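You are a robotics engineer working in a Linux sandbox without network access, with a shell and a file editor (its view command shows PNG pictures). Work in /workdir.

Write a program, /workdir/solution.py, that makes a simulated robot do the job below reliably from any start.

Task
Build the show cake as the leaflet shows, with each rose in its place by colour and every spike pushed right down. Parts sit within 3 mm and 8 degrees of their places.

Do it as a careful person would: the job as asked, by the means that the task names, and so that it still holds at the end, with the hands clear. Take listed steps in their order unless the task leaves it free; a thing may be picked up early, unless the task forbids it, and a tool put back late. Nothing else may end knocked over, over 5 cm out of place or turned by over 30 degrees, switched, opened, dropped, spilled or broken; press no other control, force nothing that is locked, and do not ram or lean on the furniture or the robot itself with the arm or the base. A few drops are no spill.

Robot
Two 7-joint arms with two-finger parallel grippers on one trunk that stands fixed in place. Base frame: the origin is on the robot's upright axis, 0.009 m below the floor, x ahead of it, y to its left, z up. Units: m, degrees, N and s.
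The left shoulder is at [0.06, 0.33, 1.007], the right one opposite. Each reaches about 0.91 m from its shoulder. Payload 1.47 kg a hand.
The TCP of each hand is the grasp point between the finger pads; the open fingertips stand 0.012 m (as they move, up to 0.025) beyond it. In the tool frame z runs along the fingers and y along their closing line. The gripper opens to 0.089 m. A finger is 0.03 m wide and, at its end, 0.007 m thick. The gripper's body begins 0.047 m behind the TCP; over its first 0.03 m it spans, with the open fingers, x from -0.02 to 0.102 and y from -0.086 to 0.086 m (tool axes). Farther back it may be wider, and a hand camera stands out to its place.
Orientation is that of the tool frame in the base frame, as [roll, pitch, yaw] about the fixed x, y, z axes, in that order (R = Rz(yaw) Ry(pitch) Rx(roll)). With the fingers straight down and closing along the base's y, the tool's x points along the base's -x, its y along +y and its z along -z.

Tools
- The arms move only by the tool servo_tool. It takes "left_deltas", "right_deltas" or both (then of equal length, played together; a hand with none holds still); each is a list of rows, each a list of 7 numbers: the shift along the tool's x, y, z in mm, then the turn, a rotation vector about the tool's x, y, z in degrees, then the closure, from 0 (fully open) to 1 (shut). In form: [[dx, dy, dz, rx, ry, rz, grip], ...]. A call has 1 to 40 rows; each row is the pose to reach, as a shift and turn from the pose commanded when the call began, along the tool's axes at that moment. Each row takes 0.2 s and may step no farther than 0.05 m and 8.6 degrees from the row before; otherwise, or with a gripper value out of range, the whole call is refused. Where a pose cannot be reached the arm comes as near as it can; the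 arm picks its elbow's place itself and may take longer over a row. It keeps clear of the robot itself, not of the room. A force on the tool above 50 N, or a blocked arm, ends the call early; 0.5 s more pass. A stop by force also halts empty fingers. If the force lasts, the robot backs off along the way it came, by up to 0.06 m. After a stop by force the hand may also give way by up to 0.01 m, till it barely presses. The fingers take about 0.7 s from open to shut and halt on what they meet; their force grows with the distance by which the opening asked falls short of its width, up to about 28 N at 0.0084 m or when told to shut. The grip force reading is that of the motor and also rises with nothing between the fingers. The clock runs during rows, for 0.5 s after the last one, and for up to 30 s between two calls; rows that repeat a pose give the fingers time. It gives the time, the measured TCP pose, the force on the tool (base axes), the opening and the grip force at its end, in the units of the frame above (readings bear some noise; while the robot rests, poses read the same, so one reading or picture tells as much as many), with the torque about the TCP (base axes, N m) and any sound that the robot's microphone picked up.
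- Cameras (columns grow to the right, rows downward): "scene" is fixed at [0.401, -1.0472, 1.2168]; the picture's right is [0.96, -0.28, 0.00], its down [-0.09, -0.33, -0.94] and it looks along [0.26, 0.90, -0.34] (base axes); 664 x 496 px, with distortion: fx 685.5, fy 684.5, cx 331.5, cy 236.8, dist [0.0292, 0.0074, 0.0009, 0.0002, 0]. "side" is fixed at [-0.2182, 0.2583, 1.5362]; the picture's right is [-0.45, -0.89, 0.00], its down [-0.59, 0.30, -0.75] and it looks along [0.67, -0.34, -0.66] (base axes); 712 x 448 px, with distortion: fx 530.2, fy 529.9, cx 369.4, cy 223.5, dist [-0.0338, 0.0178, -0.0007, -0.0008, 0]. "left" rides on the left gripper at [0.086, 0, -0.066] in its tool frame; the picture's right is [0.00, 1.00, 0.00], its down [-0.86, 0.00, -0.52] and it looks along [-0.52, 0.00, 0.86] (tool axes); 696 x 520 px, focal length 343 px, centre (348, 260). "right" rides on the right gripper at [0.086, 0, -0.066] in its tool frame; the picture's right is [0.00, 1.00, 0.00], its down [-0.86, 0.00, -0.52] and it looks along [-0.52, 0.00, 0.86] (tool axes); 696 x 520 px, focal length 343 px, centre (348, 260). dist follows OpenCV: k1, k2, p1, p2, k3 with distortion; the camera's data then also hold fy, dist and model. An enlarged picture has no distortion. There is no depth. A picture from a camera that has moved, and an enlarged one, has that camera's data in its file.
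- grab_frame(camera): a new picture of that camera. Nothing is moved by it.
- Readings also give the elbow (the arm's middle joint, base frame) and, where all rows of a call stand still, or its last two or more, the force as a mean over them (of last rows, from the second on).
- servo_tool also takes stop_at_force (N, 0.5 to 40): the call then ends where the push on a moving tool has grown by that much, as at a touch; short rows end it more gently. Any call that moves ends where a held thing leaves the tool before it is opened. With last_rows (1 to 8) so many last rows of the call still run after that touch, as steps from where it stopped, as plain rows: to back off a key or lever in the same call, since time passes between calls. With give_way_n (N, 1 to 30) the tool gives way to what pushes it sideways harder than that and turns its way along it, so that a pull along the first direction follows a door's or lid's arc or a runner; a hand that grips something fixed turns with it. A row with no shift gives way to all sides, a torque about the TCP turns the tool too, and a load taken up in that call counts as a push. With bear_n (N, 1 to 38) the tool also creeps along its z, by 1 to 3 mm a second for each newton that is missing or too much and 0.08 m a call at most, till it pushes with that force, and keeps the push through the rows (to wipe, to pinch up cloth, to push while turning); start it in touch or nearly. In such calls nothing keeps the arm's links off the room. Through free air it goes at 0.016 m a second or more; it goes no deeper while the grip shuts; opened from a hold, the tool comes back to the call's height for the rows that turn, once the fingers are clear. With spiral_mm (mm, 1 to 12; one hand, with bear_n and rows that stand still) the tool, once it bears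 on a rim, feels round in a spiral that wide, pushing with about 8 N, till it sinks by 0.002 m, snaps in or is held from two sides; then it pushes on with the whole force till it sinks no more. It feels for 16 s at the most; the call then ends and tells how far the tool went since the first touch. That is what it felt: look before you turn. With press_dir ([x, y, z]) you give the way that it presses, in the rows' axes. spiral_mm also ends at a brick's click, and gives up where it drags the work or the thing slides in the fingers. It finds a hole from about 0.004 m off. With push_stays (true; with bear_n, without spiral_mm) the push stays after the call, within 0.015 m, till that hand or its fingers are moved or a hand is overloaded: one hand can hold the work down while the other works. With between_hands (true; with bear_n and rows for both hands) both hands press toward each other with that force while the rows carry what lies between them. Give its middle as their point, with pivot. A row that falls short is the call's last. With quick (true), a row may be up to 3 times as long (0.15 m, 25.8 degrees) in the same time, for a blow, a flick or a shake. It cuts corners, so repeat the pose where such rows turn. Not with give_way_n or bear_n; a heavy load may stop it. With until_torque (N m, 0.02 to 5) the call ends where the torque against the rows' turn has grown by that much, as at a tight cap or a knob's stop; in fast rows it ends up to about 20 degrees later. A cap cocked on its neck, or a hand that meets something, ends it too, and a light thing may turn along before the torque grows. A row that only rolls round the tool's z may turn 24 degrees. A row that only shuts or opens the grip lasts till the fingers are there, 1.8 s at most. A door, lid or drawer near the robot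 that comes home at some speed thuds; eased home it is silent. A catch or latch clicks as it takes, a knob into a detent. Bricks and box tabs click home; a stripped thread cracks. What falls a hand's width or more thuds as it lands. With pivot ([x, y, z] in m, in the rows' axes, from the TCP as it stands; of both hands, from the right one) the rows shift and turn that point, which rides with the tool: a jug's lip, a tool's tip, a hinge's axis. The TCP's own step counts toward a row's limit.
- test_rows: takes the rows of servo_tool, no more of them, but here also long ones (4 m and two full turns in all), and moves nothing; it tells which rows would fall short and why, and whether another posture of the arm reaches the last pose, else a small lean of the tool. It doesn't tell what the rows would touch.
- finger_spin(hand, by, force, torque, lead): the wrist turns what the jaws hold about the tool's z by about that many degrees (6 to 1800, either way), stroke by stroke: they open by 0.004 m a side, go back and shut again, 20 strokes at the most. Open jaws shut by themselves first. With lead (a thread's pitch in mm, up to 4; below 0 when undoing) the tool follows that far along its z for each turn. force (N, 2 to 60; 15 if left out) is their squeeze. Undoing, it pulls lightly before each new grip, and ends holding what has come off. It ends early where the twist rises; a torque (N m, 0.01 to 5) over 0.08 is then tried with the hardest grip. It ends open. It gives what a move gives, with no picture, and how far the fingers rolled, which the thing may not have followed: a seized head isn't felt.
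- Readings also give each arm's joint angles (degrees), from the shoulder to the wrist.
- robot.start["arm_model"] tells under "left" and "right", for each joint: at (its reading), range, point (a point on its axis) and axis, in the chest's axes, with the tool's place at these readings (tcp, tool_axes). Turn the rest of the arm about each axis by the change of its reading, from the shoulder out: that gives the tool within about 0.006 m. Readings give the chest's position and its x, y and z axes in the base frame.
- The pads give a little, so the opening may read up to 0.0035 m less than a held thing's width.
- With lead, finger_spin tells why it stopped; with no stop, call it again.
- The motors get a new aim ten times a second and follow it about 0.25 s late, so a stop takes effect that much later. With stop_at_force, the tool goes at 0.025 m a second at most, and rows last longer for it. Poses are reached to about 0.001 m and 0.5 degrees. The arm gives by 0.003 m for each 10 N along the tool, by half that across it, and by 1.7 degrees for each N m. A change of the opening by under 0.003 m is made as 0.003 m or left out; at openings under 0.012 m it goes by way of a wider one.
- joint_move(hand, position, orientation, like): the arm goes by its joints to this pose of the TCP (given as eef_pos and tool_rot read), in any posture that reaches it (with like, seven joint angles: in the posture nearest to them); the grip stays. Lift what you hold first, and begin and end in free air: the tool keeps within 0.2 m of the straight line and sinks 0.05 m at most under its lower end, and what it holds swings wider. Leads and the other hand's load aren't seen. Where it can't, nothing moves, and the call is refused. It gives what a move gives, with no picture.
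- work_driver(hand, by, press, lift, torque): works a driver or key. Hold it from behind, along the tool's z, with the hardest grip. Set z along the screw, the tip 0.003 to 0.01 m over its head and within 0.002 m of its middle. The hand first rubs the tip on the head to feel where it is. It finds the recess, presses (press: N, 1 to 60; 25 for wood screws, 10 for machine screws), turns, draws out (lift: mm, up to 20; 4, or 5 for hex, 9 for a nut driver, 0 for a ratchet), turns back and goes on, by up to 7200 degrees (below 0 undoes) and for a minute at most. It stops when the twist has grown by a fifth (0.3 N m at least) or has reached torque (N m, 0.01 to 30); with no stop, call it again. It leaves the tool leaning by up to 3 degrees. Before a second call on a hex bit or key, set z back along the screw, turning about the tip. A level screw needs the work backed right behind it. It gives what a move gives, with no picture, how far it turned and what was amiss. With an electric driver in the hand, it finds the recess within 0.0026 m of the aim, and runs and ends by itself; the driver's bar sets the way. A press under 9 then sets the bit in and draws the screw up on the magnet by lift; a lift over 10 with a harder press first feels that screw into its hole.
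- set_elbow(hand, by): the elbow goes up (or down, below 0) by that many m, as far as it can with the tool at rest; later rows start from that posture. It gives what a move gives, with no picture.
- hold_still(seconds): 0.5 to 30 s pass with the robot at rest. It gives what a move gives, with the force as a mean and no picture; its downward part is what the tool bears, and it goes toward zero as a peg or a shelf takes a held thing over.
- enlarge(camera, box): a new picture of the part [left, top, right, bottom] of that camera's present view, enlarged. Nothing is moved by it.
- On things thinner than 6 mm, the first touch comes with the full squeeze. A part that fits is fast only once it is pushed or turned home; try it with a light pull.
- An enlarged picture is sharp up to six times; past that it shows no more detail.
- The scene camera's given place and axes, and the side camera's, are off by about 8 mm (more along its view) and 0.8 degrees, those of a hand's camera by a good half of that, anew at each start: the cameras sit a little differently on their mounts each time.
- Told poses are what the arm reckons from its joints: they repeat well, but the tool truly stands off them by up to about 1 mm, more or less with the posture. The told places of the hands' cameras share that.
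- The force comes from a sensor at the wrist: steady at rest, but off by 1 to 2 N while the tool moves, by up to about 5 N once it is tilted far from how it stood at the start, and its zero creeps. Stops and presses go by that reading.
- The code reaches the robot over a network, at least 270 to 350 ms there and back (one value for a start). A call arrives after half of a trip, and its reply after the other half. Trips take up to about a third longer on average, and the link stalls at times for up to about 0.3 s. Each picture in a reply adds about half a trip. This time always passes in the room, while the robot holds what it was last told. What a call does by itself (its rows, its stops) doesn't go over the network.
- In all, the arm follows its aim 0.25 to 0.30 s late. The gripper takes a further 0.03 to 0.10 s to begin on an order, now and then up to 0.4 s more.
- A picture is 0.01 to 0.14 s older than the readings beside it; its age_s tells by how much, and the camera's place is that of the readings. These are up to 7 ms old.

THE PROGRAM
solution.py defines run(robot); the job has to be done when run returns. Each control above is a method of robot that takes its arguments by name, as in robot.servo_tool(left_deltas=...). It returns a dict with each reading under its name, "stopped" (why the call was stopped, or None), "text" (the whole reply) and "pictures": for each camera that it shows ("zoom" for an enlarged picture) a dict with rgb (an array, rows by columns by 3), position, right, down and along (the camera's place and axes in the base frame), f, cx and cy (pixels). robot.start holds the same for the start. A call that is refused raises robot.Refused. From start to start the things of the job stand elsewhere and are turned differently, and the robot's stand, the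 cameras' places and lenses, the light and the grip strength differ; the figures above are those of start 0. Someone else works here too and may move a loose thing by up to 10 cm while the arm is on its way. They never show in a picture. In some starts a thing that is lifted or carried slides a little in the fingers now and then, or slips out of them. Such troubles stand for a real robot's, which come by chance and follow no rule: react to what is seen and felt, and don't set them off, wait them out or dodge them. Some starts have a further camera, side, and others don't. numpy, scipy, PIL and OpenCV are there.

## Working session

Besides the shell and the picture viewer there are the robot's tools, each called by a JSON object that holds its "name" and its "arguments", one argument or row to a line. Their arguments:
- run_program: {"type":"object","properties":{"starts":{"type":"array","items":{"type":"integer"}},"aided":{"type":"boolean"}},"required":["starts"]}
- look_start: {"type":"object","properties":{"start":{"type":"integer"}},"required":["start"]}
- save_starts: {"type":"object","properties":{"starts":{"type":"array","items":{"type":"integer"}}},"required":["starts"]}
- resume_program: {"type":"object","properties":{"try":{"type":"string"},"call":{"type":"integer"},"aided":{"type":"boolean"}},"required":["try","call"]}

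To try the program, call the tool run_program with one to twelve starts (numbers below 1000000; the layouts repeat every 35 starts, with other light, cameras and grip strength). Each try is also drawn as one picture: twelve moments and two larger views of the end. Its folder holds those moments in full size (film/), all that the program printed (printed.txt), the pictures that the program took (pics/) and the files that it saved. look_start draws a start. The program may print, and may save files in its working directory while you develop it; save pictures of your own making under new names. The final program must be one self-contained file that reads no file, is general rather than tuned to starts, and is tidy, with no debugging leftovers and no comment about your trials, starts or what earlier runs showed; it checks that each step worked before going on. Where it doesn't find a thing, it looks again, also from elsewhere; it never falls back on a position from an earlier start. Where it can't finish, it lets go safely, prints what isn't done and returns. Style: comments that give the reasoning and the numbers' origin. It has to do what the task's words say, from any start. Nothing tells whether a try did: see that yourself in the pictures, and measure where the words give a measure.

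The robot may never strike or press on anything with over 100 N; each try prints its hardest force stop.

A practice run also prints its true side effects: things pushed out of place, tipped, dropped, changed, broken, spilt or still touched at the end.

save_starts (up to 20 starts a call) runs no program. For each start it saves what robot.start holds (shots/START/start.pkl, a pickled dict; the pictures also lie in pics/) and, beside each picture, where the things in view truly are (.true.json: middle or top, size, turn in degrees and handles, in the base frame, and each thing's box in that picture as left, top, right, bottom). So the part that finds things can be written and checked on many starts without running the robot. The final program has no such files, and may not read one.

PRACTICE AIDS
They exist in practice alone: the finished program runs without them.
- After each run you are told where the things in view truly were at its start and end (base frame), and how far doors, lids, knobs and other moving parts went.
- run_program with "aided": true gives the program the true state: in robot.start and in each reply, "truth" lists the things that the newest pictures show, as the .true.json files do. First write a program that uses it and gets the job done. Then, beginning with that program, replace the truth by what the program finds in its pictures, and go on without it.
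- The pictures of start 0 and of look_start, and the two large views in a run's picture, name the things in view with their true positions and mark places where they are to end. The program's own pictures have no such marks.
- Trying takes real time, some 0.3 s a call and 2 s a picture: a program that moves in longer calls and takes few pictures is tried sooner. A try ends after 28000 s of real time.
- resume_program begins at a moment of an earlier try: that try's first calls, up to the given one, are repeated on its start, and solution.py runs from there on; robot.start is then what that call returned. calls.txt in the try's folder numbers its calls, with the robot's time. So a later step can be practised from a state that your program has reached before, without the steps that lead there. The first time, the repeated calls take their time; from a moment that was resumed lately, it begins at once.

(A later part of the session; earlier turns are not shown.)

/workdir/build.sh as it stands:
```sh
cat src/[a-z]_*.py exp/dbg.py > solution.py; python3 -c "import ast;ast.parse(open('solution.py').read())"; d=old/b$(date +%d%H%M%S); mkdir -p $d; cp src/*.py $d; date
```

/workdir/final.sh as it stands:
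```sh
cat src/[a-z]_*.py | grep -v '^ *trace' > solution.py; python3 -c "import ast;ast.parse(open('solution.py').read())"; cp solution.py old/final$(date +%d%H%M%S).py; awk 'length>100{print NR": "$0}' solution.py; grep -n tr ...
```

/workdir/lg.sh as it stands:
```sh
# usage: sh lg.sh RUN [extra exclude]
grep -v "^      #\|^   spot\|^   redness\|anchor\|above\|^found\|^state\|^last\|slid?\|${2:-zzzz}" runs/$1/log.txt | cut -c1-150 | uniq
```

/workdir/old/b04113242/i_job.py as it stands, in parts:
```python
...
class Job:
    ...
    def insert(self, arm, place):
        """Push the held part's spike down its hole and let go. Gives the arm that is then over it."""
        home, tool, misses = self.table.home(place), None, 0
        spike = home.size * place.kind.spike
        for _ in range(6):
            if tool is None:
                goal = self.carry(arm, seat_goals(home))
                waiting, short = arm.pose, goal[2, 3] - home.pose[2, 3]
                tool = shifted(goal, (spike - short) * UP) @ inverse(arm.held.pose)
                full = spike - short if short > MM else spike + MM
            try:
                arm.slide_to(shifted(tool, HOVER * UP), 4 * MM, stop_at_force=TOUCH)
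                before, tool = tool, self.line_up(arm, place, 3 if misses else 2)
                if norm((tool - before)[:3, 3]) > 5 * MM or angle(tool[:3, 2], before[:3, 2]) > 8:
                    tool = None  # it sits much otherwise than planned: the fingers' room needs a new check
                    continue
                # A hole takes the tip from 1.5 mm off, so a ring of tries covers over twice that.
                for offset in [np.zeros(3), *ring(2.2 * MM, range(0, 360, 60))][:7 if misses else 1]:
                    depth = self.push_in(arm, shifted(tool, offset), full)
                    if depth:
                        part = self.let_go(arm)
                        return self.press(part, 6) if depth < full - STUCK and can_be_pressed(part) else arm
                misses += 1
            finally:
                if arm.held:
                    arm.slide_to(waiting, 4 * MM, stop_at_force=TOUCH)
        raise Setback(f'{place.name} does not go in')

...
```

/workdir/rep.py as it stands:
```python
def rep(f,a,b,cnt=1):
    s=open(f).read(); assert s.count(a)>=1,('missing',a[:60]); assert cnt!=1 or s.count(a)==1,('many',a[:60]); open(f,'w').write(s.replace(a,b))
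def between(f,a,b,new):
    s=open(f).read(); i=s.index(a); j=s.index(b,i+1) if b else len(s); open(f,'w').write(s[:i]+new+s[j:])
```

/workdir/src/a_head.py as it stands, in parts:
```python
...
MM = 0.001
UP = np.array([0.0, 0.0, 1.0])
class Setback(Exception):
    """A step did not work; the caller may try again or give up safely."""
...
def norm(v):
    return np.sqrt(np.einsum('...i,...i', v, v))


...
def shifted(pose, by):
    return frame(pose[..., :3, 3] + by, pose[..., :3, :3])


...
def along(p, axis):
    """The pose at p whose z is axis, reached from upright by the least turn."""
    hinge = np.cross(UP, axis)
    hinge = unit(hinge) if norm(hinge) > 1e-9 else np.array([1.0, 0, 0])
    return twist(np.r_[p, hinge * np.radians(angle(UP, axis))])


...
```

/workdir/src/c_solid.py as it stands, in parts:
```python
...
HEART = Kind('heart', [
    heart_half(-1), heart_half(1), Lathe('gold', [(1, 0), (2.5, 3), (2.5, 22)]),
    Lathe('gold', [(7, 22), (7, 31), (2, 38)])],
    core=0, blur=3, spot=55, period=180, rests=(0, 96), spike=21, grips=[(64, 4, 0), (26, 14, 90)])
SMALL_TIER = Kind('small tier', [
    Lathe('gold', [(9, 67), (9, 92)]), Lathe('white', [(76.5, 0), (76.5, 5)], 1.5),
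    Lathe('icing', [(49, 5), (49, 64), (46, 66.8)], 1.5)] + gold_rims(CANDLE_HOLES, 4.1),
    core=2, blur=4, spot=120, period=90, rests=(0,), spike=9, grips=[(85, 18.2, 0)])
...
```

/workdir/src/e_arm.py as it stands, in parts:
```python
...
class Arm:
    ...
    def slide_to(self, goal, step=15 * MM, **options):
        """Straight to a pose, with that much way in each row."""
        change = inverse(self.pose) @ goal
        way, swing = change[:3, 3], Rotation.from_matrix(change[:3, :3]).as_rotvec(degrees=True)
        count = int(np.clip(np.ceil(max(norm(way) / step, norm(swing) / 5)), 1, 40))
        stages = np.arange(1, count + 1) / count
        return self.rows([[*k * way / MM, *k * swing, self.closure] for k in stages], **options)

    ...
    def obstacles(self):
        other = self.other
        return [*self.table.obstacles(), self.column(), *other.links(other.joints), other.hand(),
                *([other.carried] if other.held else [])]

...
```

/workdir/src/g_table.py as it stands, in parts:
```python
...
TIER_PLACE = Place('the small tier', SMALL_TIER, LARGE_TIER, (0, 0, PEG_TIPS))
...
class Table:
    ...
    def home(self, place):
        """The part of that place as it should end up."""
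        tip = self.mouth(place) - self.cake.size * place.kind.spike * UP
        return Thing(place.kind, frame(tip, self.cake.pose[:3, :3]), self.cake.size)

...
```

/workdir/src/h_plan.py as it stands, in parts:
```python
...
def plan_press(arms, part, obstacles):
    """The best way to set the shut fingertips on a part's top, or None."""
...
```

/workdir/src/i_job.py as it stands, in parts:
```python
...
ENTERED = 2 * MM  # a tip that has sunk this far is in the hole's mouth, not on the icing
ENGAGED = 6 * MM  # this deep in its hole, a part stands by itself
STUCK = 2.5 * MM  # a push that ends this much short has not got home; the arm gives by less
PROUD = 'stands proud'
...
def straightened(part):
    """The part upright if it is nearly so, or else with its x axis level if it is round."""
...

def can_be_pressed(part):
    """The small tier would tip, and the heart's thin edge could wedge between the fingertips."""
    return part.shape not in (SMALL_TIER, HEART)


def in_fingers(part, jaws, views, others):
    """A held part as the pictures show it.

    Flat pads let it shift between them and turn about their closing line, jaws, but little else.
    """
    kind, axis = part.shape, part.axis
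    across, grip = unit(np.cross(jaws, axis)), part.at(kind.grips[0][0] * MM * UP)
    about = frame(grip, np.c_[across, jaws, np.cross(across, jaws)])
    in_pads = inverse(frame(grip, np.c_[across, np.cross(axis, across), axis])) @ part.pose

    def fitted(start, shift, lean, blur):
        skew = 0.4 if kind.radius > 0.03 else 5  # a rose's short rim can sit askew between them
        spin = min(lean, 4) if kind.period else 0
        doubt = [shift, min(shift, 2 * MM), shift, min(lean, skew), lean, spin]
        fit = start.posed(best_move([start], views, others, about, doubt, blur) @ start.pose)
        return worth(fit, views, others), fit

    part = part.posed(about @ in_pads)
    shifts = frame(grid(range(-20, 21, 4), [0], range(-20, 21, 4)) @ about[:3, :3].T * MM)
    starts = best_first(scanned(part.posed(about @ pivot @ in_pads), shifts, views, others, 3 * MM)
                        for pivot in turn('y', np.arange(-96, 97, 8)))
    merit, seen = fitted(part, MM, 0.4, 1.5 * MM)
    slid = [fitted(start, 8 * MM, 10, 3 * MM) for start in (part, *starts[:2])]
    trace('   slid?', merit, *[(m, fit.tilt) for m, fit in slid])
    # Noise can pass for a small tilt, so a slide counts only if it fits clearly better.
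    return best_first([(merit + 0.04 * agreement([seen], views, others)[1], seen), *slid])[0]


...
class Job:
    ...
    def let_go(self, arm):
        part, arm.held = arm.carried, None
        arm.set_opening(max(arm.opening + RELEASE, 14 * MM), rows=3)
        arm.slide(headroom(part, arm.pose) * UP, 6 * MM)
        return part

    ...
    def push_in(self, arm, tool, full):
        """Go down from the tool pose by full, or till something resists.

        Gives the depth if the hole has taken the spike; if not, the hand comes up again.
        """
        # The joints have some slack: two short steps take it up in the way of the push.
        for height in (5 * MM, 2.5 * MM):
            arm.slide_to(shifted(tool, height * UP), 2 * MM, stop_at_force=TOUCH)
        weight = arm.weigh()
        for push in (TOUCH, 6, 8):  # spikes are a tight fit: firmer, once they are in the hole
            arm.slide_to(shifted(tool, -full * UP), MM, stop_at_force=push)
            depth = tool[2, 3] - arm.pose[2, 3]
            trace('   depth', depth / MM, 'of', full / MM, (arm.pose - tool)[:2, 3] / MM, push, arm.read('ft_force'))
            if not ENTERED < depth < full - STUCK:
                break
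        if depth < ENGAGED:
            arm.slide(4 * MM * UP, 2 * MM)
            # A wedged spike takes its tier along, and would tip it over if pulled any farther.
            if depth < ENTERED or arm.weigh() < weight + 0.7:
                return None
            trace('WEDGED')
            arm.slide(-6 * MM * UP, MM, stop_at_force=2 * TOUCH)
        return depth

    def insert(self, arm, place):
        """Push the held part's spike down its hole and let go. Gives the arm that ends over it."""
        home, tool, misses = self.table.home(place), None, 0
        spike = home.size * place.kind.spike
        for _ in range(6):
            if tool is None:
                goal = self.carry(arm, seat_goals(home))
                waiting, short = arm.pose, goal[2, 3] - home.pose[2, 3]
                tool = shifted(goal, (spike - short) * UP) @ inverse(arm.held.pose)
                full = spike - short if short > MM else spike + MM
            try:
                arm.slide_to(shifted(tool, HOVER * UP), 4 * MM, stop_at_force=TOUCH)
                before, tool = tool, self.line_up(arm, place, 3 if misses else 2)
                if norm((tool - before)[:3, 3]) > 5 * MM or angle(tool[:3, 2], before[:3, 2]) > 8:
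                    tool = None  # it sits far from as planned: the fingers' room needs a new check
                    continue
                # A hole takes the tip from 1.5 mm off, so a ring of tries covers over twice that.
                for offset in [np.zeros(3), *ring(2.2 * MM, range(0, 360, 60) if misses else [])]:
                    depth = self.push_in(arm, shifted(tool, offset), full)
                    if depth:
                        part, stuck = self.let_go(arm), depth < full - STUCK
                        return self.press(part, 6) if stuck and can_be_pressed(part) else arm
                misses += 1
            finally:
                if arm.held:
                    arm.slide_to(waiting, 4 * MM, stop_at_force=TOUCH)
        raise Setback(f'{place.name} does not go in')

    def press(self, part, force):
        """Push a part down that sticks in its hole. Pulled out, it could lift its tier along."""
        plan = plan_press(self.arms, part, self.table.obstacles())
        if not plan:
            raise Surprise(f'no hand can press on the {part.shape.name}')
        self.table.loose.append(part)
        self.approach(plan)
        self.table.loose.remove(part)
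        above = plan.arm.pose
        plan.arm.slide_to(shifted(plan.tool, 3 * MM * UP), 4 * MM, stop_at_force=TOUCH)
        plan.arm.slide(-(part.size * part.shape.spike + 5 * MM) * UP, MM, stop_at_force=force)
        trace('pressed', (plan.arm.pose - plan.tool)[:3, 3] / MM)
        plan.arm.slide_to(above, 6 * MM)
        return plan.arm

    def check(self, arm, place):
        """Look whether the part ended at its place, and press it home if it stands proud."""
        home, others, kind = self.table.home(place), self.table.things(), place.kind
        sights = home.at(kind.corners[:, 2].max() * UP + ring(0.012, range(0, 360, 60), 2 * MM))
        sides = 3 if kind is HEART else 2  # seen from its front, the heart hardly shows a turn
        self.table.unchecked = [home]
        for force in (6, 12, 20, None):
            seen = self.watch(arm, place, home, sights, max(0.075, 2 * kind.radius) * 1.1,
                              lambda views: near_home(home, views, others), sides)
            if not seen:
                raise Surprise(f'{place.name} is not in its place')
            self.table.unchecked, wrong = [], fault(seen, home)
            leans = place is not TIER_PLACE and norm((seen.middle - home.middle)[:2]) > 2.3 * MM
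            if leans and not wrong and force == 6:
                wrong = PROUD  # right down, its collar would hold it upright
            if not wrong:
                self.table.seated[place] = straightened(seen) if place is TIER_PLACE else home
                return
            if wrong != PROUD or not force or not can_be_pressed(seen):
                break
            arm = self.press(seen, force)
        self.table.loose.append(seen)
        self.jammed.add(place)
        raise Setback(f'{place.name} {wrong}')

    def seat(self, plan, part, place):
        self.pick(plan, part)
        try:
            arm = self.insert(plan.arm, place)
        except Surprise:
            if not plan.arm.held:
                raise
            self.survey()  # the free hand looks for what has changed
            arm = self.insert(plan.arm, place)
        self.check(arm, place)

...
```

```bash
cd /workdir && cat > e1.py <<'E'
from rep import *
f='src/i_job.py'
rep(f,"""            arm.slide_to(shifted(tool, -full * UP), MM, stop_at_force=push)
""","""            give = 0.3 * MM * push  # the arm yields by that much
            arm.slide_to(shifted(tool, (MM - full - give) * UP), MM, stop_at_force=push)
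""")
rep(f,"if not ENTERED < depth < full - STUCK:","if not ENTERED < depth < full - give:")
between(f,"def can_be_pressed","def in_fingers","")
rep(f,"""                        part, stuck = self.let_go(arm), depth < full - STUCK
                        return self.press(part, 6) if stuck and can_be_pressed(part) else arm
""","""                        part = self.let_go(arm)
                        return (self.press(part, 6) or arm) if depth < full - STUCK else arm
""")
between(f,'''        """Push a part down that sticks''',"        self.table.loose.append(part)\n",'''        """Push a part down that sticks in its hole: pulled out, it could lift its tier along.

        Gives the arm that did it, if one could.
        """
        # The small tier would tip, and the heart's thin edge could wedge between the fingertips.
        if part.shape in (SMALL_TIER, HEART):
            return None
        plan = plan_press(self.arms, part, self.table.obstacles())
        if not plan:
            return None
''')
between(f,"            leans = place is not","    def seat(","""            # Right down, its collar would hold it upright. In doubt, one light push does no harm.
            off = seen.middle - home.middle
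            doubt = force == 6 and not wrong and (off[2] > 1.3 * MM or norm(off[:2]) > 2.3 * MM)
            arm = self.press(seen, force) if doubt or force and wrong == PROUD else None
            if not arm:
                break
        if wrong:
            self.table.loose.append(seen)
            self.jammed.add(place)
            raise Setback(f'{place.name} {wrong}')
        self.table.seated[place] = straightened(seen) if place is TIER_PLACE else home

""")
rep(f,"# a push that ends this much short has not got home; the arm gives by less","# a push that ends this much short has surely not got home")
E
python3 e1.py; sh final.sh; python3 lint.py; sh build.sh; sed -n '/def push_in/,/def seat/p' src/i_job.py | grep -v "^ *trace"; python3 -c "print([(n,n%35) for n in (105,106,107,110,111,112,113,115,116,122)])"
```

```text
  2193  13467 106742 solution.py
unused def run
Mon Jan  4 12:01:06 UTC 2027
    def push_in(self, arm, tool, full):
        """Go down from the tool pose by full, or till something resists.

        Gives the depth if the hole has taken the spike; if not, the hand comes up again.
        """
        # The joints have some slack: two short steps take it up in the way of the push.
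        for height in (5 * MM, 2.5 * MM):
            arm.slide_to(shifted(tool, height * UP), 2 * MM, stop_at_force=TOUCH)
        weight = arm.weigh()
        for push in (TOUCH, 6, 8):  # spikes are a tight fit: firmer, once they are in the hole
            give = 0.3 * MM * push  # the arm yields by that much
            arm.slide_to(shifted(tool, (MM - full - give) * UP), MM, stop_at_force=push)
            depth = tool[2, 3] - arm.pose[2, 3]
            if not ENTERED < depth < full - give:
                break
        if depth < ENGAGED:
            arm.slide(4 * MM * UP, 2 * MM)
            # A wedged spike takes its tier along, and would tip it over if pulled any farther.
            if depth < ENTERED or arm.weigh() < weight + 0.7:
                return None
            arm.slide(-6 * MM * UP, MM, stop_at_force=2 * TOUCH)
        return depth

    def insert(self, arm, place):
        """Push the held part's spike down its hole and let go. Gives the arm that ends over it."""
        home, tool, misses = self.table.home(place), None, 0
        spike = home.size * place.kind.spike
        for _ in range(6):
            if tool is None:
                goal = self.carry(arm, seat_goals(home))
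                waiting, short = arm.pose, goal[2, 3] - home.pose[2, 3]
                tool = shifted(goal, (spike - short) * UP) @ inverse(arm.held.pose)
                full = spike - short if short > MM else spike + MM
            try:
                arm.slide_to(shifted(tool, HOVER * UP), 4 * MM, stop_at_force=TOUCH)
                before, tool = tool, self.line_up(arm, place, 3 if misses else 2)
                if norm((tool - before)[:3, 3]) > 5 * MM or angle(tool[:3, 2], before[:3, 2]) > 8:
                    tool = None  # it sits far from as planned: the fingers' room needs a new check
                    continue
                # A hole takes the tip from 1.5 mm off, so a ring of tries covers over twice that.
                for offset in [np.zeros(3), *ring(2.2 * MM, range(0, 360, 60) if misses else [])]:
                    depth = self.push_in(arm, shifted(tool, offset), full)
                    if depth:
                        part = self.let_go(arm)
                        return (self.press(part, 6) or arm) if depth < full - STUCK else arm
                misses += 1
            finally:
                if arm.held:
                    arm.slide_to(waiting, 4 * MM, stop_at_force=TOUCH)
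        raise Setback(f'{place.name} does not go in')

    def press(self, part, force):
        """Push a part down that sticks in its hole: pulled out, it could lift its tier along.

        Gives the arm that did it, if one could.
        """
        # The small tier would tip, and the heart's thin edge could wedge between the fingertips.
        if part.shape in (SMALL_TIER, HEART):
            return None
        plan = plan_press(self.arms, part, self.table.obstacles())
        if not plan:
            return None
        self.table.loose.append(part)
        self.approach(plan)
        self.table.loose.remove(part)
        above = plan.arm.pose
        plan.arm.slide_to(shifted(plan.tool, 3 * MM * UP), 4 * MM, stop_at_force=TOUCH)
        plan.arm.slide(-(part.size * part.shape.spike + 5 * MM) * UP, MM, stop_at_force=force)
        plan.arm.slide_to(above, 6 * MM)
        return plan.arm

    def check(self, arm, place):
        """Look whether the part ended at its place, and press it home if it stands proud."""
        home, others, kind = self.table.home(place), self.table.things(), place.kind
        sights = home.at(kind.corners[:, 2].max() * UP + ring(0.012, range(0, 360, 60), 2 * MM))
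        sides = 3 if kind is HEART else 2  # seen from its front, the heart hardly shows a turn
        self.table.unchecked = [home]
        for force in (6, 12, 20, None):
            seen = self.watch(arm, place, home, sights, max(0.075, 2 * kind.radius) * 1.1,
                              lambda views: near_home(home, views, others), sides)
            if not seen:
                raise Surprise(f'{place.name} is not in its place')
            self.table.unchecked, wrong = [], fault(seen, home)
            # Right down, its collar would hold it upright. In doubt, one light push does no harm.
            off = seen.middle - home.middle
            doubt = force == 6 and not wrong and (off[2] > 1.3 * MM or norm(off[:2]) > 2.3 * MM)
            arm = self.press(seen, force) if doubt or force and wrong == PROUD else None
            if not arm:
                break
        if wrong:
            self.table.loose.append(seen)
            self.jammed.add(place)
            raise Setback(f'{place.name} {wrong}')
        self.table.seated[place] = straightened(seen) if place is TIER_PLACE else home

    def seat(self, plan, part, place):
[(105, 0), (106, 1), (107, 2), (110, 5), (111, 6), (112, 7), (113, 8), (115, 10), (116, 11), (122, 17)]
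```

{"name": "run_program", "arguments": {
  "starts": [105,106,107,110,111,112,113,115,116,122]
}}

```text
start 105: the program ran to its end; ended at 1442 s after 685 calls; force stops 0; side effects: none; picture: runs/030_start105/film.png
truly, at the start (base frame, m): large cake tier middle [0.553, 0.007, 0.783], turned -75.0 degrees; cake pillar middle [0.596, 0.357, 0.794], turned -48.0 degrees; cake pillar middle [0.63, 0.319, 0.794], turned -48.0 degrees; cake pillar middle [0.664, 0.281, 0.794], turned -48.0 degrees; cake pillar middle [0.697, 0.244, 0.794], turned -48.0 degrees; pink rose middle [0.588, -0.33, 0.773], turned -73.0 degrees; red rose middle [0.476, -0.255, 0.759], turned 54.0 degrees; yellow rose middle [0.561, -0.404, 0.759], turned 25.0 degrees; red rose middle [0.697, -0.424, 0.759], turned -135.0 degrees; pink rose middle [0.633, -0.284, 0.773], turned -153.0 degrees; small cake tier middle [0.414, 0.264, 0.785], turned -137.0 degrees; cake candle middle [0.674, -0.224, 0.796], turned -73.0 degrees; cake candle middle [0.689, -0.273, 0.796], turned -73.0 degrees; cake candle middle [0.704, -0.321, 0.796], turned -73.0 degrees; cake candle middle [0.718, -0.369, 0.796], turned -73.0 degrees; heart topper middle [0.563, 0.395, 0.789], turned -48.0 degrees
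truly, at the end (base frame, m): large cake tier middle [0.553, 0.007, 0.783], turned -75.0 degrees; cake pillar middle [0.495, 0.041, 0.849], turned -55.0 degrees; cake pillar middle [0.587, 0.065, 0.849], turned -93.0 degrees; cake pillar middle [0.611, -0.027, 0.849], turned -104.0 degrees; cake pillar middle [0.519, -0.051, 0.849], turned -53.0 degrees; pink rose middle [0.527, -0.092, 0.827], turned -38.0 degrees; red rose middle [0.481, -0.066, 0.827], turned 68.0 degrees; yellow rose middle [0.454, -0.02, 0.827], turned 110.0 degrees; red rose middle [0.454, 0.034, 0.827], turned -121.0 degrees; pink rose middle [0.48, 0.08, 0.827], turned -121.0 degrees; small cake tier middle [0.553, 0.007, 0.934], turned -165.0 degrees; cake candle middle [0.587, 0.016, 0.978], turned -67.0 degrees; cake candle middle [0.544, 0.042, 0.978], turned -7.0 degrees; cake candle middle [0.562, -0.028, 0.977], turned -6.0 degrees; cake candle middle [0.517, -0.002, 0.978], turned 71.0 degrees; heart topper middle [0.553, 0.007, 0.997], turned -77.0 degrees
The cake is built.

start 106: the program ran to its end; ended at 1502 s after 695 calls; force stops 0; side effects: none; picture: runs/030_start106/film.png
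truly, at the start (base frame, m): large cake tier middle [0.567, 0.112, 0.777], turned -87.0 degrees; cake pillar middle [0.539, 0.476, 0.788], turned -57.0 degrees; cake pillar middle [0.564, 0.437, 0.788], turned -57.0 degrees; cake pillar middle [0.59, 0.397, 0.788], turned -57.0 degrees; cake pillar middle [0.615, 0.358, 0.788], turned -57.0 degrees; pink rose middle [0.591, -0.165, 0.768], turned -82.0 degrees; red rose middle [0.457, -0.136, 0.756], turned -164.0 degrees; yellow rose middle [0.536, -0.317, 0.756], turned 77.0 degrees; red rose middle [0.647, -0.185, 0.768], turned 128.0 degrees; pink rose middle [0.639, -0.13, 0.768], turned -162.0 degrees; small cake tier middle [0.401, 0.42, 0.78], turned 96.0 degrees; cake candle middle [0.685, -0.081, 0.79], turned -82.0 degrees; cake candle middle [0.692, -0.128, 0.79], turned -82.0 degrees; cake candle middle [0.698, -0.174, 0.79], turned -82.0 degrees; cake candle middle [0.704, -0.22, 0.79], turned -82.0 degrees; heart topper middle [0.514, 0.515, 0.783], turned -57.0 degrees
truly, at the end (base frame, m): large cake tier middle [0.567, 0.112, 0.777], turned -87.0 degrees; cake pillar middle [0.526, 0.066, 0.839], turned -152.0 degrees; cake pillar middle [0.609, 0.158, 0.839], turned -64.0 degrees; cake pillar middle [0.522, 0.153, 0.839], turned -64.0 degrees; cake pillar middle [0.613, 0.07, 0.839], turned -54.0 degrees; pink rose middle [0.516, 0.192, 0.818], turned -22.0 degrees; red rose middle [0.483, 0.155, 0.818], turned -149.0 degrees; yellow rose middle [0.473, 0.107, 0.818], turned 90.0 degrees; red rose middle [0.488, 0.06, 0.818], turned 178.0 degrees; pink rose middle [0.524, 0.027, 0.818], turned -130.0 degrees; small cake tier middle [0.567, 0.112, 0.917], turned 93.0 degrees; cake candle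 middle [0.6, 0.113, 0.958], turned -71.0 degrees; cake candle middle [0.568, 0.079, 0.958], turned -41.0 degrees; cake candle middle [0.565, 0.145, 0.958], turned -130.0 degrees; cake candle middle [0.534, 0.111, 0.958], turned -49.0 degrees; heart topper middle [0.567, 0.112, 0.976], turned -86.0 degrees
The cake is built.

start 107: the program ran to its end; ended at 1387 s after 680 calls; force stops 0; side effects: none; picture: runs/030_start107/film.png
truly, at the start (base frame, m): large cake tier middle [0.582, -0.184, 0.777], turned -88.0 degrees; cake pillar middle [0.665, 0.189, 0.788], turned -70.0 degrees; cake pillar middle [0.682, 0.143, 0.788], turned -70.0 degrees; cake pillar middle [0.698, 0.098, 0.788], turned -70.0 degrees; cake pillar middle [0.714, 0.052, 0.788], turned -70.0 degrees; pink rose middle [0.387, -0.495, 0.767], turned -75.0 degrees; red rose middle [0.317, -0.43, 0.745], turned 161.0 degrees; yellow rose middle [0.402, -0.551, 0.767], turned 65.0 degrees; red rose middle [0.645, -0.473, 0.745], turned 38.0 degrees; pink rose middle [0.432, -0.453, 0.767], turned -155.0 degrees; small cake tier middle [0.5, 0.159, 0.779], turned 81.0 degrees; cake candle middle [0.473, -0.397, 0.789], turned -75.0 degrees; cake candle middle [0.486, -0.444, 0.789], turned -75.0 degrees; cake candle middle [0.498, -0.491, 0.789], turned -75.0 degrees; cake candle middle [0.51, -0.538, 0.789], turned -75.0 degrees; heart topper middle [0.649, 0.234, 0.783], turned -70.0 degrees
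truly, at the end (base frame, m): large cake tier middle [0.582, -0.184, 0.777], turned -88.0 degrees; cake pillar middle [0.535, -0.14, 0.84], turned -78.0 degrees; cake pillar middle [0.538, -0.231, 0.84], turned -98.0 degrees; cake pillar middle [0.626, -0.138, 0.84], turned -88.0 degrees; cake pillar middle [0.629, -0.228, 0.84], turned -87.0 degrees; pink rose middle [0.53, -0.1, 0.819], turned -73.0 degrees; red rose middle [0.495, -0.138, 0.819], turned -65.0 degrees; yellow rose middle [0.483, -0.187, 0.819], turned 177.0 degrees; red rose middle [0.498, -0.236, 0.819], turned 96.0 degrees; pink rose middle [0.535, -0.271, 0.819], turned -112.0 degrees; small cake tier middle [0.582, -0.185, 0.921], turned 92.0 degrees; cake candle middle [0.616, -0.184, 0.963], turned -115.0 degrees; cake candle middle [0.583, -0.219, 0.963], turned -154.0 degrees; cake candle middle [0.548, -0.186, 0.964], turned -92.0 degrees; cake candle middle [0.58, -0.15, 0.963], turned -142.0 degrees; heart topper middle [0.582, -0.185, 0.982], turned 92.0 degrees
Setback: the fingers met something over the red rose.
The cake is built.

start 110: the program ran to its end; ended at 1423 s after 648 calls; force stops 0; side effects: none; picture: runs/030_start110/film.png
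truly, at the start (base frame, m): large cake tier middle [0.523, 0.005, 0.78], turned -94.0 degrees; cake pillar middle [0.715, 0.359, 0.792], turned -85.0 degrees; cake pillar middle [0.72, 0.307, 0.792], turned -85.0 degrees; cake pillar middle [0.725, 0.254, 0.792], turned -85.0 degrees; cake pillar middle [0.73, 0.202, 0.792], turned -85.0 degrees; pink rose middle [0.346, -0.287, 0.756], turned -116.0 degrees; red rose middle [0.392, -0.173, 0.756], turned -102.0 degrees; yellow rose middle [0.49, -0.451, 0.756], turned 155.0 degrees; red rose middle [0.573, -0.365, 0.77], turned 139.0 degrees; pink rose middle [0.552, -0.305, 0.77], turned -151.0 degrees; small cake tier middle [0.509, 0.315, 0.783], turned 116.0 degrees; cake candle middle [0.592, -0.241, 0.794], turned -71.0 degrees; cake candle middle [0.61, -0.29, 0.794], turned -71.0 degrees; cake candle middle [0.627, -0.34, 0.794], turned -71.0 degrees; cake candle middle [0.645, -0.39, 0.794], turned -71.0 degrees; heart topper middle [0.71, 0.412, 0.787], turned -85.0 degrees
truly, at the end (base frame, m): large cake tier middle [0.523, 0.005, 0.78], turned -94.0 degrees; cake pillar middle [0.471, -0.041, 0.849], turned -118.0 degrees; cake pillar middle [0.478, 0.057, 0.849], turned -78.0 degrees; cake pillar middle [0.576, 0.051, 0.849], turned -89.0 degrees; cake pillar middle [0.569, -0.048, 0.849], turned -129.0 degrees; pink rose middle [0.476, 0.101, 0.827], turned -29.0 degrees; red rose middle [0.434, 0.065, 0.827], turned -107.0 degrees; yellow rose middle [0.416, 0.012, 0.827], turned 161.0 degrees; red rose middle [0.427, -0.043, 0.827], turned -145.0 degrees; pink rose middle [0.463, -0.084, 0.827], turned -145.0 degrees; small cake tier middle [0.524, 0.005, 0.938], turned 86.0 degrees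; cake candle middle [0.526, 0.043, 0.984], turned 135.0 degrees; cake candle middle [0.561, 0.002, 0.984], turned 6.0 degrees; cake candle middle [0.521, -0.032, 0.984], turned 96.0 degrees; cake candle middle [0.486, 0.008, 0.984], turned -55.0 degrees; heart topper middle [0.524, 0.005, 1.004], turned -94.0 degrees
The cake is built.

start 111: the program ran to its end; ended at 1620 s after 756 calls; force stops 0; side effects: none; picture: runs/030_start111/film.png
truly, at the start (base frame, m): large cake tier middle [0.514, -0.063, 0.765], turned -77.0 degrees; cake pillar middle [0.633, 0.319, 0.777], turned -46.0 degrees; cake pillar middle [0.668, 0.283, 0.777], turned -46.0 degrees; cake pillar middle [0.703, 0.247, 0.777], turned -46.0 degrees; cake pillar middle [0.738, 0.211, 0.777], turned -46.0 degrees; pink rose middle [0.633, -0.334, 0.755], turned -106.0 degrees; red rose middle [0.601, -0.262, 0.742], turned 55.0 degrees; yellow rose middle [0.48, -0.407, 0.742], turned -52.0 degrees; red rose middle [0.679, -0.379, 0.755], turned 104.0 degrees; pink rose middle [0.714, -0.244, 0.755], turned -88.0 degrees; small cake tier middle [0.412, 0.335, 0.768], turned 139.0 degrees; cake candle middle [0.761, -0.292, 0.778], turned -106.0 degrees; cake candle middle [0.748, -0.341, 0.778], turned -106.0 degrees; cake candle middle [0.734, -0.389, 0.778], turned -106.0 degrees; cake candle middle [0.72, -0.437, 0.778], turned -106.0 degrees; heart topper middle [0.599, 0.355, 0.771], turned -46.0 degrees
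truly, at the end (base frame, m): large cake tier middle [0.514, -0.063, 0.765], turned -77.0 degrees; cake pillar middle [0.458, -0.027, 0.831], turned -43.0 degrees; cake pillar middle [0.57, -0.098, 0.831], turned -114.0 degrees; cake pillar middle [0.55, -0.007, 0.831], turned -92.0 degrees; cake pillar middle [0.479, -0.119, 0.831], turned -113.0 degrees; pink rose middle [0.445, 0.013, 0.809], turned -24.0 degrees; red rose middle [0.439, -0.132, 0.809], turned 106.0 degrees; yellow rose middle [0.414, -0.085, 0.809], turned 9.0 degrees; red rose middle [0.417, -0.032, 0.809], turned 148.0 degrees; pink rose middle [0.484, -0.161, 0.809], turned -25.0 degrees; small cake tier middle [0.514, -0.063, 0.915], turned 102.0 degrees; cake candle middle [0.761, -0.292, 0.778], turned -106.0 degrees; cake candle middle [0.748, -0.341, 0.778], turned -106.0 degrees; cake candle middle [0.734, -0.389, 0.778], turned -106.0 degrees; cake candle middle [0.72, -0.437, 0.778], turned -106.0 degrees; heart topper middle [0.599, 0.355, 0.771], turned -46.0 degrees
Setback: the heart is not where it was seen.
Setback: the part for the heart is nowhere to be seen.
Setback: the heart is not where it was seen.
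Setback: the heart is not where it was seen.
Setback: the part for the heart is nowhere to be seen.
Setback: the heart is not where it was seen.
Setback: the heart is not where it was seen.
Setback: the part for the heart is nowhere to be seen.
Setback: the heart is not where it was seen.
Setback: the left arm finds no clear way.
Setback: the heart is not where it was seen.
Not done: the heart, candle 1, candle 2, candle 3, candle 4

start 112: the program ran to its end; ended at 1566 s after 764 calls; force stops 0; side effects: none; picture: runs/030_start112/film.png
truly, at the start (base frame, m): large cake tier middle [0.483, -0.139, 0.763], turned -105.0 degrees; cake pillar middle [0.736, 0.168, 0.774], turned -91.0 degrees; cake pillar middle [0.735, 0.118, 0.774], turned -91.0 degrees; cake pillar middle [0.734, 0.069, 0.774], turned -91.0 degrees; cake pillar middle [0.733, 0.02, 0.774], turned -91.0 degrees; pink rose middle [0.506, -0.439, 0.753], turned -90.0 degrees; red rose middle [0.506, -0.38, 0.753], turned -20.0 degrees; yellow rose middle [0.328, -0.537, 0.74], turned 13.0 degrees; red rose middle [0.499, -0.589, 0.74], turned -103.0 degrees; pink rose middle [0.561, -0.41, 0.753], turned -170.0 degrees; small cake tier middle [0.561, 0.146, 0.765], turned 51.0 degrees; cake candle middle [0.616, -0.365, 0.776], turned -90.0 degrees; cake candle middle [0.616, -0.415, 0.776], turned -90.0 degrees; cake candle middle [0.616, -0.464, 0.776], turned -90.0 degrees; cake candle middle [0.616, -0.513, 0.776], turned -90.0 degrees; heart topper middle [0.737, 0.217, 0.769], turned -91.0 degrees
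truly, at the end (base frame, m): large cake tier middle [0.483, -0.139, 0.763], turned -105.0 degrees; cake pillar middle [0.451, -0.083, 0.827], turned -169.0 degrees; cake pillar middle [0.54, -0.107, 0.827], turned -116.0 degrees; cake pillar middle [0.428, -0.172, 0.827], turned -146.0 degrees; cake pillar middle [0.516, -0.196, 0.827], turned -106.0 degrees; pink rose middle [0.412, -0.21, 0.806], turned -52.0 degrees; red rose middle [0.387, -0.165, 0.806], turned 18.0 degrees; yellow rose middle [0.387, -0.113, 0.806], turned 80.0 degrees; red rose middle [0.412, -0.068, 0.806], turned 142.0 degrees; pink rose middle [0.457, -0.043, 0.806], turned -92.0 degrees; small cake tier middle [0.485, -0.139, 0.91], turned -15.0 degrees; cake candle middle [0.518, -0.148, 0.953], turned 25.0 degrees; cake candle middle [0.476, -0.173, 0.953], turned -75.0 degrees; cake candle middle [0.494, -0.105, 0.953], turned 148.0 degrees; cake candle middle [0.451, -0.13, 0.953], turned -94.0 degrees; heart topper middle [0.485, -0.139, 0.972], turned -104.0 degrees
Setback: the red rose has left the right hand.
Setback: the fingers met something over the red rose.
Setback: the fingers met something over the red rose.
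The cake is built.

start 113: the program ran to its end; ended at 1491 s after 692 calls; force stops 0; side effects: none; picture: runs/030_start113/film.png
truly, at the start (base frame, m): large cake tier middle [0.581, -0.031, 0.779], turned -67.0 degrees; cake pillar middle [0.528, 0.336, 0.79], turned -93.0 degrees; cake pillar middle [0.525, 0.287, 0.79], turned -93.0 degrees; cake pillar middle [0.523, 0.238, 0.79], turned -93.0 degrees; cake pillar middle [0.52, 0.189, 0.79], turned -93.0 degrees; pink rose middle [0.56, -0.325, 0.769], turned -75.0 degrees; red rose middle [0.545, -0.268, 0.769], turned -5.0 degrees; yellow rose middle [0.628, -0.444, 0.757], turned 102.0 degrees; red rose middle [0.671, -0.443, 0.747], turned -79.0 degrees; pink rose middle [0.719, -0.265, 0.757], turned -2.0 degrees; small cake tier middle [0.371, 0.26, 0.782], turned -75.0 degrees; cake candle middle [0.647, -0.226, 0.792], turned -75.0 degrees; cake candle middle [0.66, -0.273, 0.792], turned -75.0 degrees; cake candle middle [0.672, -0.32, 0.792], turned -75.0 degrees; cake candle middle [0.685, -0.368, 0.792], turned -75.0 degrees; heart topper middle [0.531, 0.385, 0.785], turned -93.0 degrees
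truly, at the end (base frame, m): large cake tier middle [0.581, -0.032, 0.779], turned -67.0 degrees; cake pillar middle [0.521, -0.008, 0.843], turned -161.0 degrees; cake pillar middle [0.605, 0.028, 0.843], turned -70.0 degrees; cake pillar middle [0.557, -0.091, 0.843], turned -90.0 degrees; cake pillar middle [0.641, -0.056, 0.843], turned -99.0 degrees; pink rose middle [0.501, 0.029, 0.822], turned -5.0 degrees; red rose middle [0.521, -0.111, 0.822], turned 1.0 degrees; yellow rose middle [0.489, -0.07, 0.822], turned 167.0 degrees; red rose middle [0.482, -0.019, 0.822], turned -22.0 degrees; pink rose middle [0.569, -0.131, 0.822], turned -20.0 degrees; small cake tier middle [0.581, -0.032, 0.925], turned -67.0 degrees; cake candle middle [0.594, -0.064, 0.968], turned 40.0 degrees; cake candle middle [0.567, 0.0, 0.968], turned -113.0 degrees; cake candle middle [0.613, -0.018, 0.968], turned -62.0 degrees; cake candle middle [0.549, -0.045, 0.968], turned -43.0 degrees; heart topper middle [0.58, -0.032, 0.987], turned -67.0 degrees
The cake is built.

start 115: the program ran to its end; ended at 2060 s after 953 calls; force stops 0; side effects: none; picture: runs/030_start115/film.png
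truly, at the start (base frame, m): large cake tier middle [0.549, 0.027, 0.765], turned -91.0 degrees; cake pillar middle [0.723, 0.367, 0.776], turned -85.0 degrees; cake pillar middle [0.728, 0.319, 0.776], turned -85.0 degrees; cake pillar middle [0.732, 0.27, 0.776], turned -85.0 degrees; cake pillar middle [0.737, 0.221, 0.776], turned -85.0 degrees; pink rose middle [0.536, -0.249, 0.755], turned -94.0 degrees; red rose middle [0.54, -0.19, 0.755], turned -24.0 degrees; yellow rose middle [0.461, -0.373, 0.742], turned 62.0 degrees; red rose middle [0.608, -0.414, 0.742], turned -113.0 degrees; pink rose middle [0.593, -0.224, 0.755], turned -174.0 degrees; small cake tier middle [0.534, 0.287, 0.767], turned 1.0 degrees; cake candle middle [0.651, -0.184, 0.777], turned -94.0 degrees; cake candle middle [0.648, -0.233, 0.777], turned -94.0 degrees; cake candle middle [0.644, -0.282, 0.777], turned -94.0 degrees; cake candle middle [0.641, -0.331, 0.777], turned -94.0 degrees; heart topper middle [0.719, 0.416, 0.771], turned -85.0 degrees
truly, at the end (base frame, m): large cake tier middle [0.549, 0.027, 0.765], turned -91.0 degrees; cake pillar middle [0.503, -0.017, 0.829], turned -86.0 degrees; cake pillar middle [0.594, -0.019, 0.829], turned -146.0 degrees; cake pillar middle [0.596, 0.073, 0.829], turned -87.0 degrees; cake pillar middle [0.505, 0.075, 0.829], turned -105.0 degrees; pink rose middle [0.502, 0.116, 0.808], turned -26.0 degrees; red rose middle [0.462, -0.021, 0.808], turned -17.0 degrees; yellow rose middle [0.45, 0.03, 0.808], turned 61.0 degrees; red rose middle [0.464, 0.079, 0.808], turned -17.0 degrees; pink rose middle [0.497, -0.058, 0.808], turned -174.0 degrees; small cake tier middle [0.55, 0.029, 0.911], turned -91.0 degrees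; cake candle middle [0.549, -0.006, 0.955], turned 14.0 degrees; cake candle middle [0.584, 0.028, 0.954], turned -26.0 degrees; cake candle middle [0.55, 0.064, 0.954], turned -66.0 degrees; cake candle middle [0.515, 0.029, 0.954], turned -4.0 degrees; heart topper middle [0.55, 0.029, 0.973], turned -91.0 degrees
Setback: the small tier does not go in.
The cake is built.

start 116: the program ran to its end; ended at 1466 s after 683 calls; force stops 0; side effects: none; picture: runs/030_start116/film.png
truly, at the start (base frame, m): large cake tier middle [0.567, 0.049, 0.778], turned -79.0 degrees; cake pillar middle [0.7, 0.422, 0.789], turned -60.0 degrees; cake pillar middle [0.725, 0.38, 0.789], turned -60.0 degrees; cake pillar middle [0.749, 0.338, 0.789], turned -60.0 degrees; cake pillar middle [0.774, 0.296, 0.789], turned -60.0 degrees; pink rose middle [0.469, -0.262, 0.746], turned 154.0 degrees; red rose middle [0.389, -0.181, 0.756], turned 102.0 degrees; yellow rose middle [0.448, -0.371, 0.756], turned 172.0 degrees; red rose middle [0.639, -0.356, 0.756], turned 108.0 degrees; pink rose middle [0.615, -0.209, 0.769], turned -168.0 degrees; small cake tier middle [0.494, 0.414, 0.781], turned 35.0 degrees; cake candle middle [0.668, -0.163, 0.791], turned -88.0 degrees; cake candle middle [0.669, -0.212, 0.791], turned -88.0 degrees; cake candle middle [0.671, -0.26, 0.791], turned -88.0 degrees; cake candle middle [0.673, -0.309, 0.791], turned -88.0 degrees; heart topper middle [0.675, 0.464, 0.784], turned -60.0 degrees
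truly, at the end (base frame, m): large cake tier middle [0.568, 0.049, 0.778], turned -79.0 degrees; cake pillar middle [0.514, 0.085, 0.842], turned -59.0 degrees; cake pillar middle [0.604, 0.102, 0.842], turned -109.0 degrees; cake pillar middle [0.621, 0.013, 0.842], turned -68.0 degrees; cake pillar middle [0.532, -0.005, 0.842], turned -119.0 degrees; pink rose middle [0.503, 0.124, 0.821], turned 146.0 degrees; red rose middle [0.474, 0.081, 0.821], turned -94.0 degrees; yellow rose middle [0.47, 0.03, 0.821], turned -154.0 degrees; red rose middle [0.493, -0.016, 0.821], turned 136.0 degrees; pink rose middle [0.535, -0.045, 0.821], turned -174.0 degrees; small cake tier middle [0.568, 0.049, 0.924], turned 11.0 degrees; cake candle middle [0.562, 0.083, 0.966], turned -155.0 degrees; cake candle middle [0.575, 0.015, 0.966], turned 55.0 degrees; cake candle middle [0.603, 0.056, 0.966], turned 92.0 degrees; cake candle middle [0.534, 0.042, 0.966], turned -39.0 degrees; heart topper middle [0.568, 0.049, 0.985], turned -80.0 degrees
The cake is built.

start 122: the program ran to its end; ended at 1523 s after 723 calls; force stops 0; side effects: none; picture: runs/030_start122/film.png
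truly, at the start (base frame, m): large cake tier middle [0.503, -0.261, 0.765], turned -104.0 degrees; cake pillar middle [0.654, 0.081, 0.777], turned -97.0 degrees; cake pillar middle [0.648, 0.03, 0.777], turned -97.0 degrees; cake pillar middle [0.641, -0.021, 0.777], turned -97.0 degrees; cake pillar middle [0.635, -0.072, 0.777], turned -97.0 degrees; pink rose middle [0.268, -0.587, 0.732], turned -36.0 degrees; red rose middle [0.318, -0.402, 0.731], turned 71.0 degrees; yellow rose middle [0.275, -0.633, 0.731], turned -124.0 degrees; red rose middle [0.455, -0.612, 0.755], turned 130.0 degrees; pink rose middle [0.444, -0.552, 0.755], turned -160.0 degrees; small cake tier middle [0.458, 0.061, 0.768], turned 100.0 degrees; cake candle middle [0.492, -0.496, 0.778], turned -80.0 degrees; cake candle middle [0.501, -0.546, 0.778], turned -80.0 degrees; cake candle middle [0.511, -0.597, 0.778], turned -80.0 degrees; cake candle middle [0.52, -0.647, 0.778], turned -80.0 degrees; heart topper middle [0.66, 0.132, 0.772], turned -97.0 degrees
truly, at the end (base frame, m): large cake tier middle [0.503, -0.261, 0.765], turned -104.0 degrees; cake pillar middle [0.468, -0.204, 0.832], turned -151.0 degrees; cake pillar middle [0.561, -0.226, 0.832], turned -171.0 degrees; cake pillar middle [0.539, -0.319, 0.832], turned -80.0 degrees; cake pillar middle [0.446, -0.297, 0.832], turned -61.0 degrees; pink rose middle [0.474, -0.161, 0.81], turned 26.0 degrees; red rose middle [0.428, -0.189, 0.81], turned 131.0 degrees; yellow rose middle [0.401, -0.237, 0.81], turned -149.0 degrees; red rose middle [0.403, -0.291, 0.81], turned 138.0 degrees; pink rose middle [0.431, -0.337, 0.81], turned -153.0 degrees; small cake tier middle [0.504, -0.262, 0.919], turned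 76.0 degrees; cake candle middle [0.54, -0.271, 0.963], turned -94.0 degrees; cake candle middle [0.495, -0.297, 0.963], turned 179.0 degrees; cake candle middle [0.513, -0.226, 0.963], turned 6.0 degrees; cake candle middle [0.469, -0.253, 0.963], turned 108.0 degrees; heart topper middle [0.505, -0.262, 0.983], turned -104.0 degrees
The cake is built.
```

```bash
cd /workdir && grep -i "heart\|SETBACK\|calib" runs/030_start111/log.txt | cut -c1-150 | head -30; ls runs/030_start111 | grep "^o" | grep inspect | tail -8; sh lg.sh 030_start115 | sed -n '/inspect.*small/,/plan the heart/p' | awk 'NR<22 || !/depth/' | head -50
```

```text
calibration [514.1 -63.8 721.5] [-77.8 1.0] 0.47 141 [0.1 -0.5 0.5 0.1 -0.4 1.6] [-0.3 -0.1 -0.8 1.7 0.8 -0.4]
   spot heart [0.600 0.354 0.770] 1 0.46 594
   spot heart [0.471 -0.403 0.773] 1 0.26 686
   spot heart [0.337 0.364 0.762] 11 0.16 345
   spot heart [0.465 0.081 0.751] 5 0.18 728
   spot heart [0.473 -0.387 0.736] 71 0.34 1062
   spot heart [0.348 0.383 0.756] 13 0.23 260
   spot heart [0.375 -0.034 0.765] 123 0.32 760
   spot heart [0.378 -0.058 0.752] 10 0.42 519
   spot heart [0.481 -0.428 0.736] 74 0.43 1017
   spot heart [0.328 0.335 0.724] 116 0.39 368
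   spot heart [0.411 0.021 0.733] 96 0.49 632
   spot heart [0.376 -0.041 0.777] 72 0.39 733
doubtful heart [0.600 0.354 0.770] 1
inspect @384 heart l:0.36/163 l:0.18/169 [-5.5 -4.6 7.1] 1.36 13.52
SETBACK the heart is not where it was seen
   spot heart [0.733 0.195 0.767] 11 0.12 642
   spot heart [0.711 0.266 0.750] 24 0.21 701
   spot heart [0.669 0.297 0.769] 16 0.17 861
   spot heart [0.651 0.316 0.771] 18 0.17 865
   spot heart [0.599 0.354 0.772] 4 0.56 719
   spot heart [0.568 -0.080 0.849] 0 0.00 250
   spot heart [0.465 -0.167 0.855] 18 0.19 557
   spot heart [0.568 -0.060 0.866] 105 0.00 210
   spot heart [0.450 -0.131 0.871] 110 0.21 835
SETBACK the part for the heart is nowhere to be seen
   spot heart [0.745 0.198 0.767] 11 0.07 632
   spot heart [0.693 0.254 0.771] 3 0.14 736
   spot heart [0.665 0.295 0.772] 20 0.13 703
   spot heart [0.630 0.328 0.780] 20 0.25 743
o746_inspect1.jpg
o750_inspect0.jpg
o750_inspect1.jpg
o750_inspect2.jpg
o754_inspect0.jpg
o754_inspect1.jpg
o754_inspect2.jpg
o754_inspect3.jpg
inspect @360 small tier l:0.59/319 l:0.51/412 [57.5 28.4 -1.2] 0.29 0.53
plan the small tier left [0.591 0.317 0.768] tilt0 cost 0.10 beta0 lean0 open 28.86
held @387 small tier l:0.63/358 r:0.41/331 r:0.47/361 r:0.47/347 r:0.52/356 [0.3 -0.3 -0.3] 0.86 0.03
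   depth -1.32 of 9.83 [0.1 0.1] 4 [0.5 -0.5 -2.4]
held @412 small tier l:0.60/366 r:0.52/358 r:0.41/331 r:0.49/359 r:0.44/340 r:0.38/303 r:0.47/310 [0.6 0.3 -0.2] 0.82 -0.80
   depth -1.10 of 9.83 [0.0 -0.1] 4 [0.6 -0.3 -2.5]
   depth -0.80 of 9.83 [-0.1 -0.2] 4 [0.5 -0.4 -2.5]
   depth -0.80 of 9.83 [0.4 0.3] 4 [0.4 -0.3 -2.5]
   depth -0.80 of 9.83 [-0.2 -0.2] 4 [0.4 -0.1 -2.6]
   depth -1.00 of 9.83 [0.1 0.6] 4 [0.5 -0.7 -2.5]
   depth -1.00 of 9.83 [0.0 0.2] 4 [0.5 -0.6 -2.2]
   depth -0.80 of 9.83 [0.5 -1.1] 4 [0.4 -0.4 -2.4]
lost @450 small tier l:0.54/108
gone? 0.86 573.43
held @471 small tier r:0.43/331 r:0.44/339 r:0.45/332 r:0.52/356 r:0.46/334 [0.7 0.7 0.2] 0.61 -0.71
   depth -0.92 of 9.83 [0.2 -0.2] 4 [0.6 0.0 -2.0]
   depth -1.12 of 9.83 [0.1 0.1] 4 [0.9 -0.4 -2.0]
   depth -1.42 of 9.83 [0.1 0.3] 4 [0.6 -0.3 -2.9]
   depth -1.02 of 9.83 [-0.1 -0.2] 4 [0.7 -0.3 -2.2]
   depth -1.02 of 9.83 [-0.3 -0.8] 4 [0.8 -0.3 -2.7]
   depth -1.32 of 9.83 [0.7 -0.3] 4 [0.7 -0.3 -2.2]
held @527 small tier l:0.58/364 r:0.43/331 r:0.46/346 r:0.46/331 r:0.51/363 r:0.44/318 [-0.3 0.3 0.1] 0.83 -0.25
held @583 small tier l:0.61/370 r:0.44/331 r:0.46/339 r:0.45/333 r:0.52/362 r:0.43/316 [0.4 0.3 -0.2] 0.47 -1.10
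lost @635 small tier r:0.52/60
held @639 small tier l:0.61/358 r:0.42/327 r:0.52/366 r:0.53/360 r:0.37/336 [0.2 0.4 -0.0] 0.53 -0.54
SETBACK the small tier does not go in
inspect @688 small tier l:0.77/466 l:0.73/458 [1.4 1.0 -0.9] 0.08 0.10
plan the small tier left [0.510 0.309 0.767] tilt0 cost 0.10 beta0 lean0 open 28.86
held @712 small tier l:0.76/353 r:0.61/362 r:0.57/326 [0.6 0.2 0.0] 0.32 -0.33
check @720 small tier l:0.73/423 r:0.61/449 [0.7 0.1 -1.4] 0.43 -0.03
inspect @726 heart l:0.56/175 l:0.71/140 [1.2 -0.8 0.2] 3.35 0.82
plan the heart left [0.719 0.417 0.771] tilt0 cost 0.00 beta0 lean0 open 14.92
```

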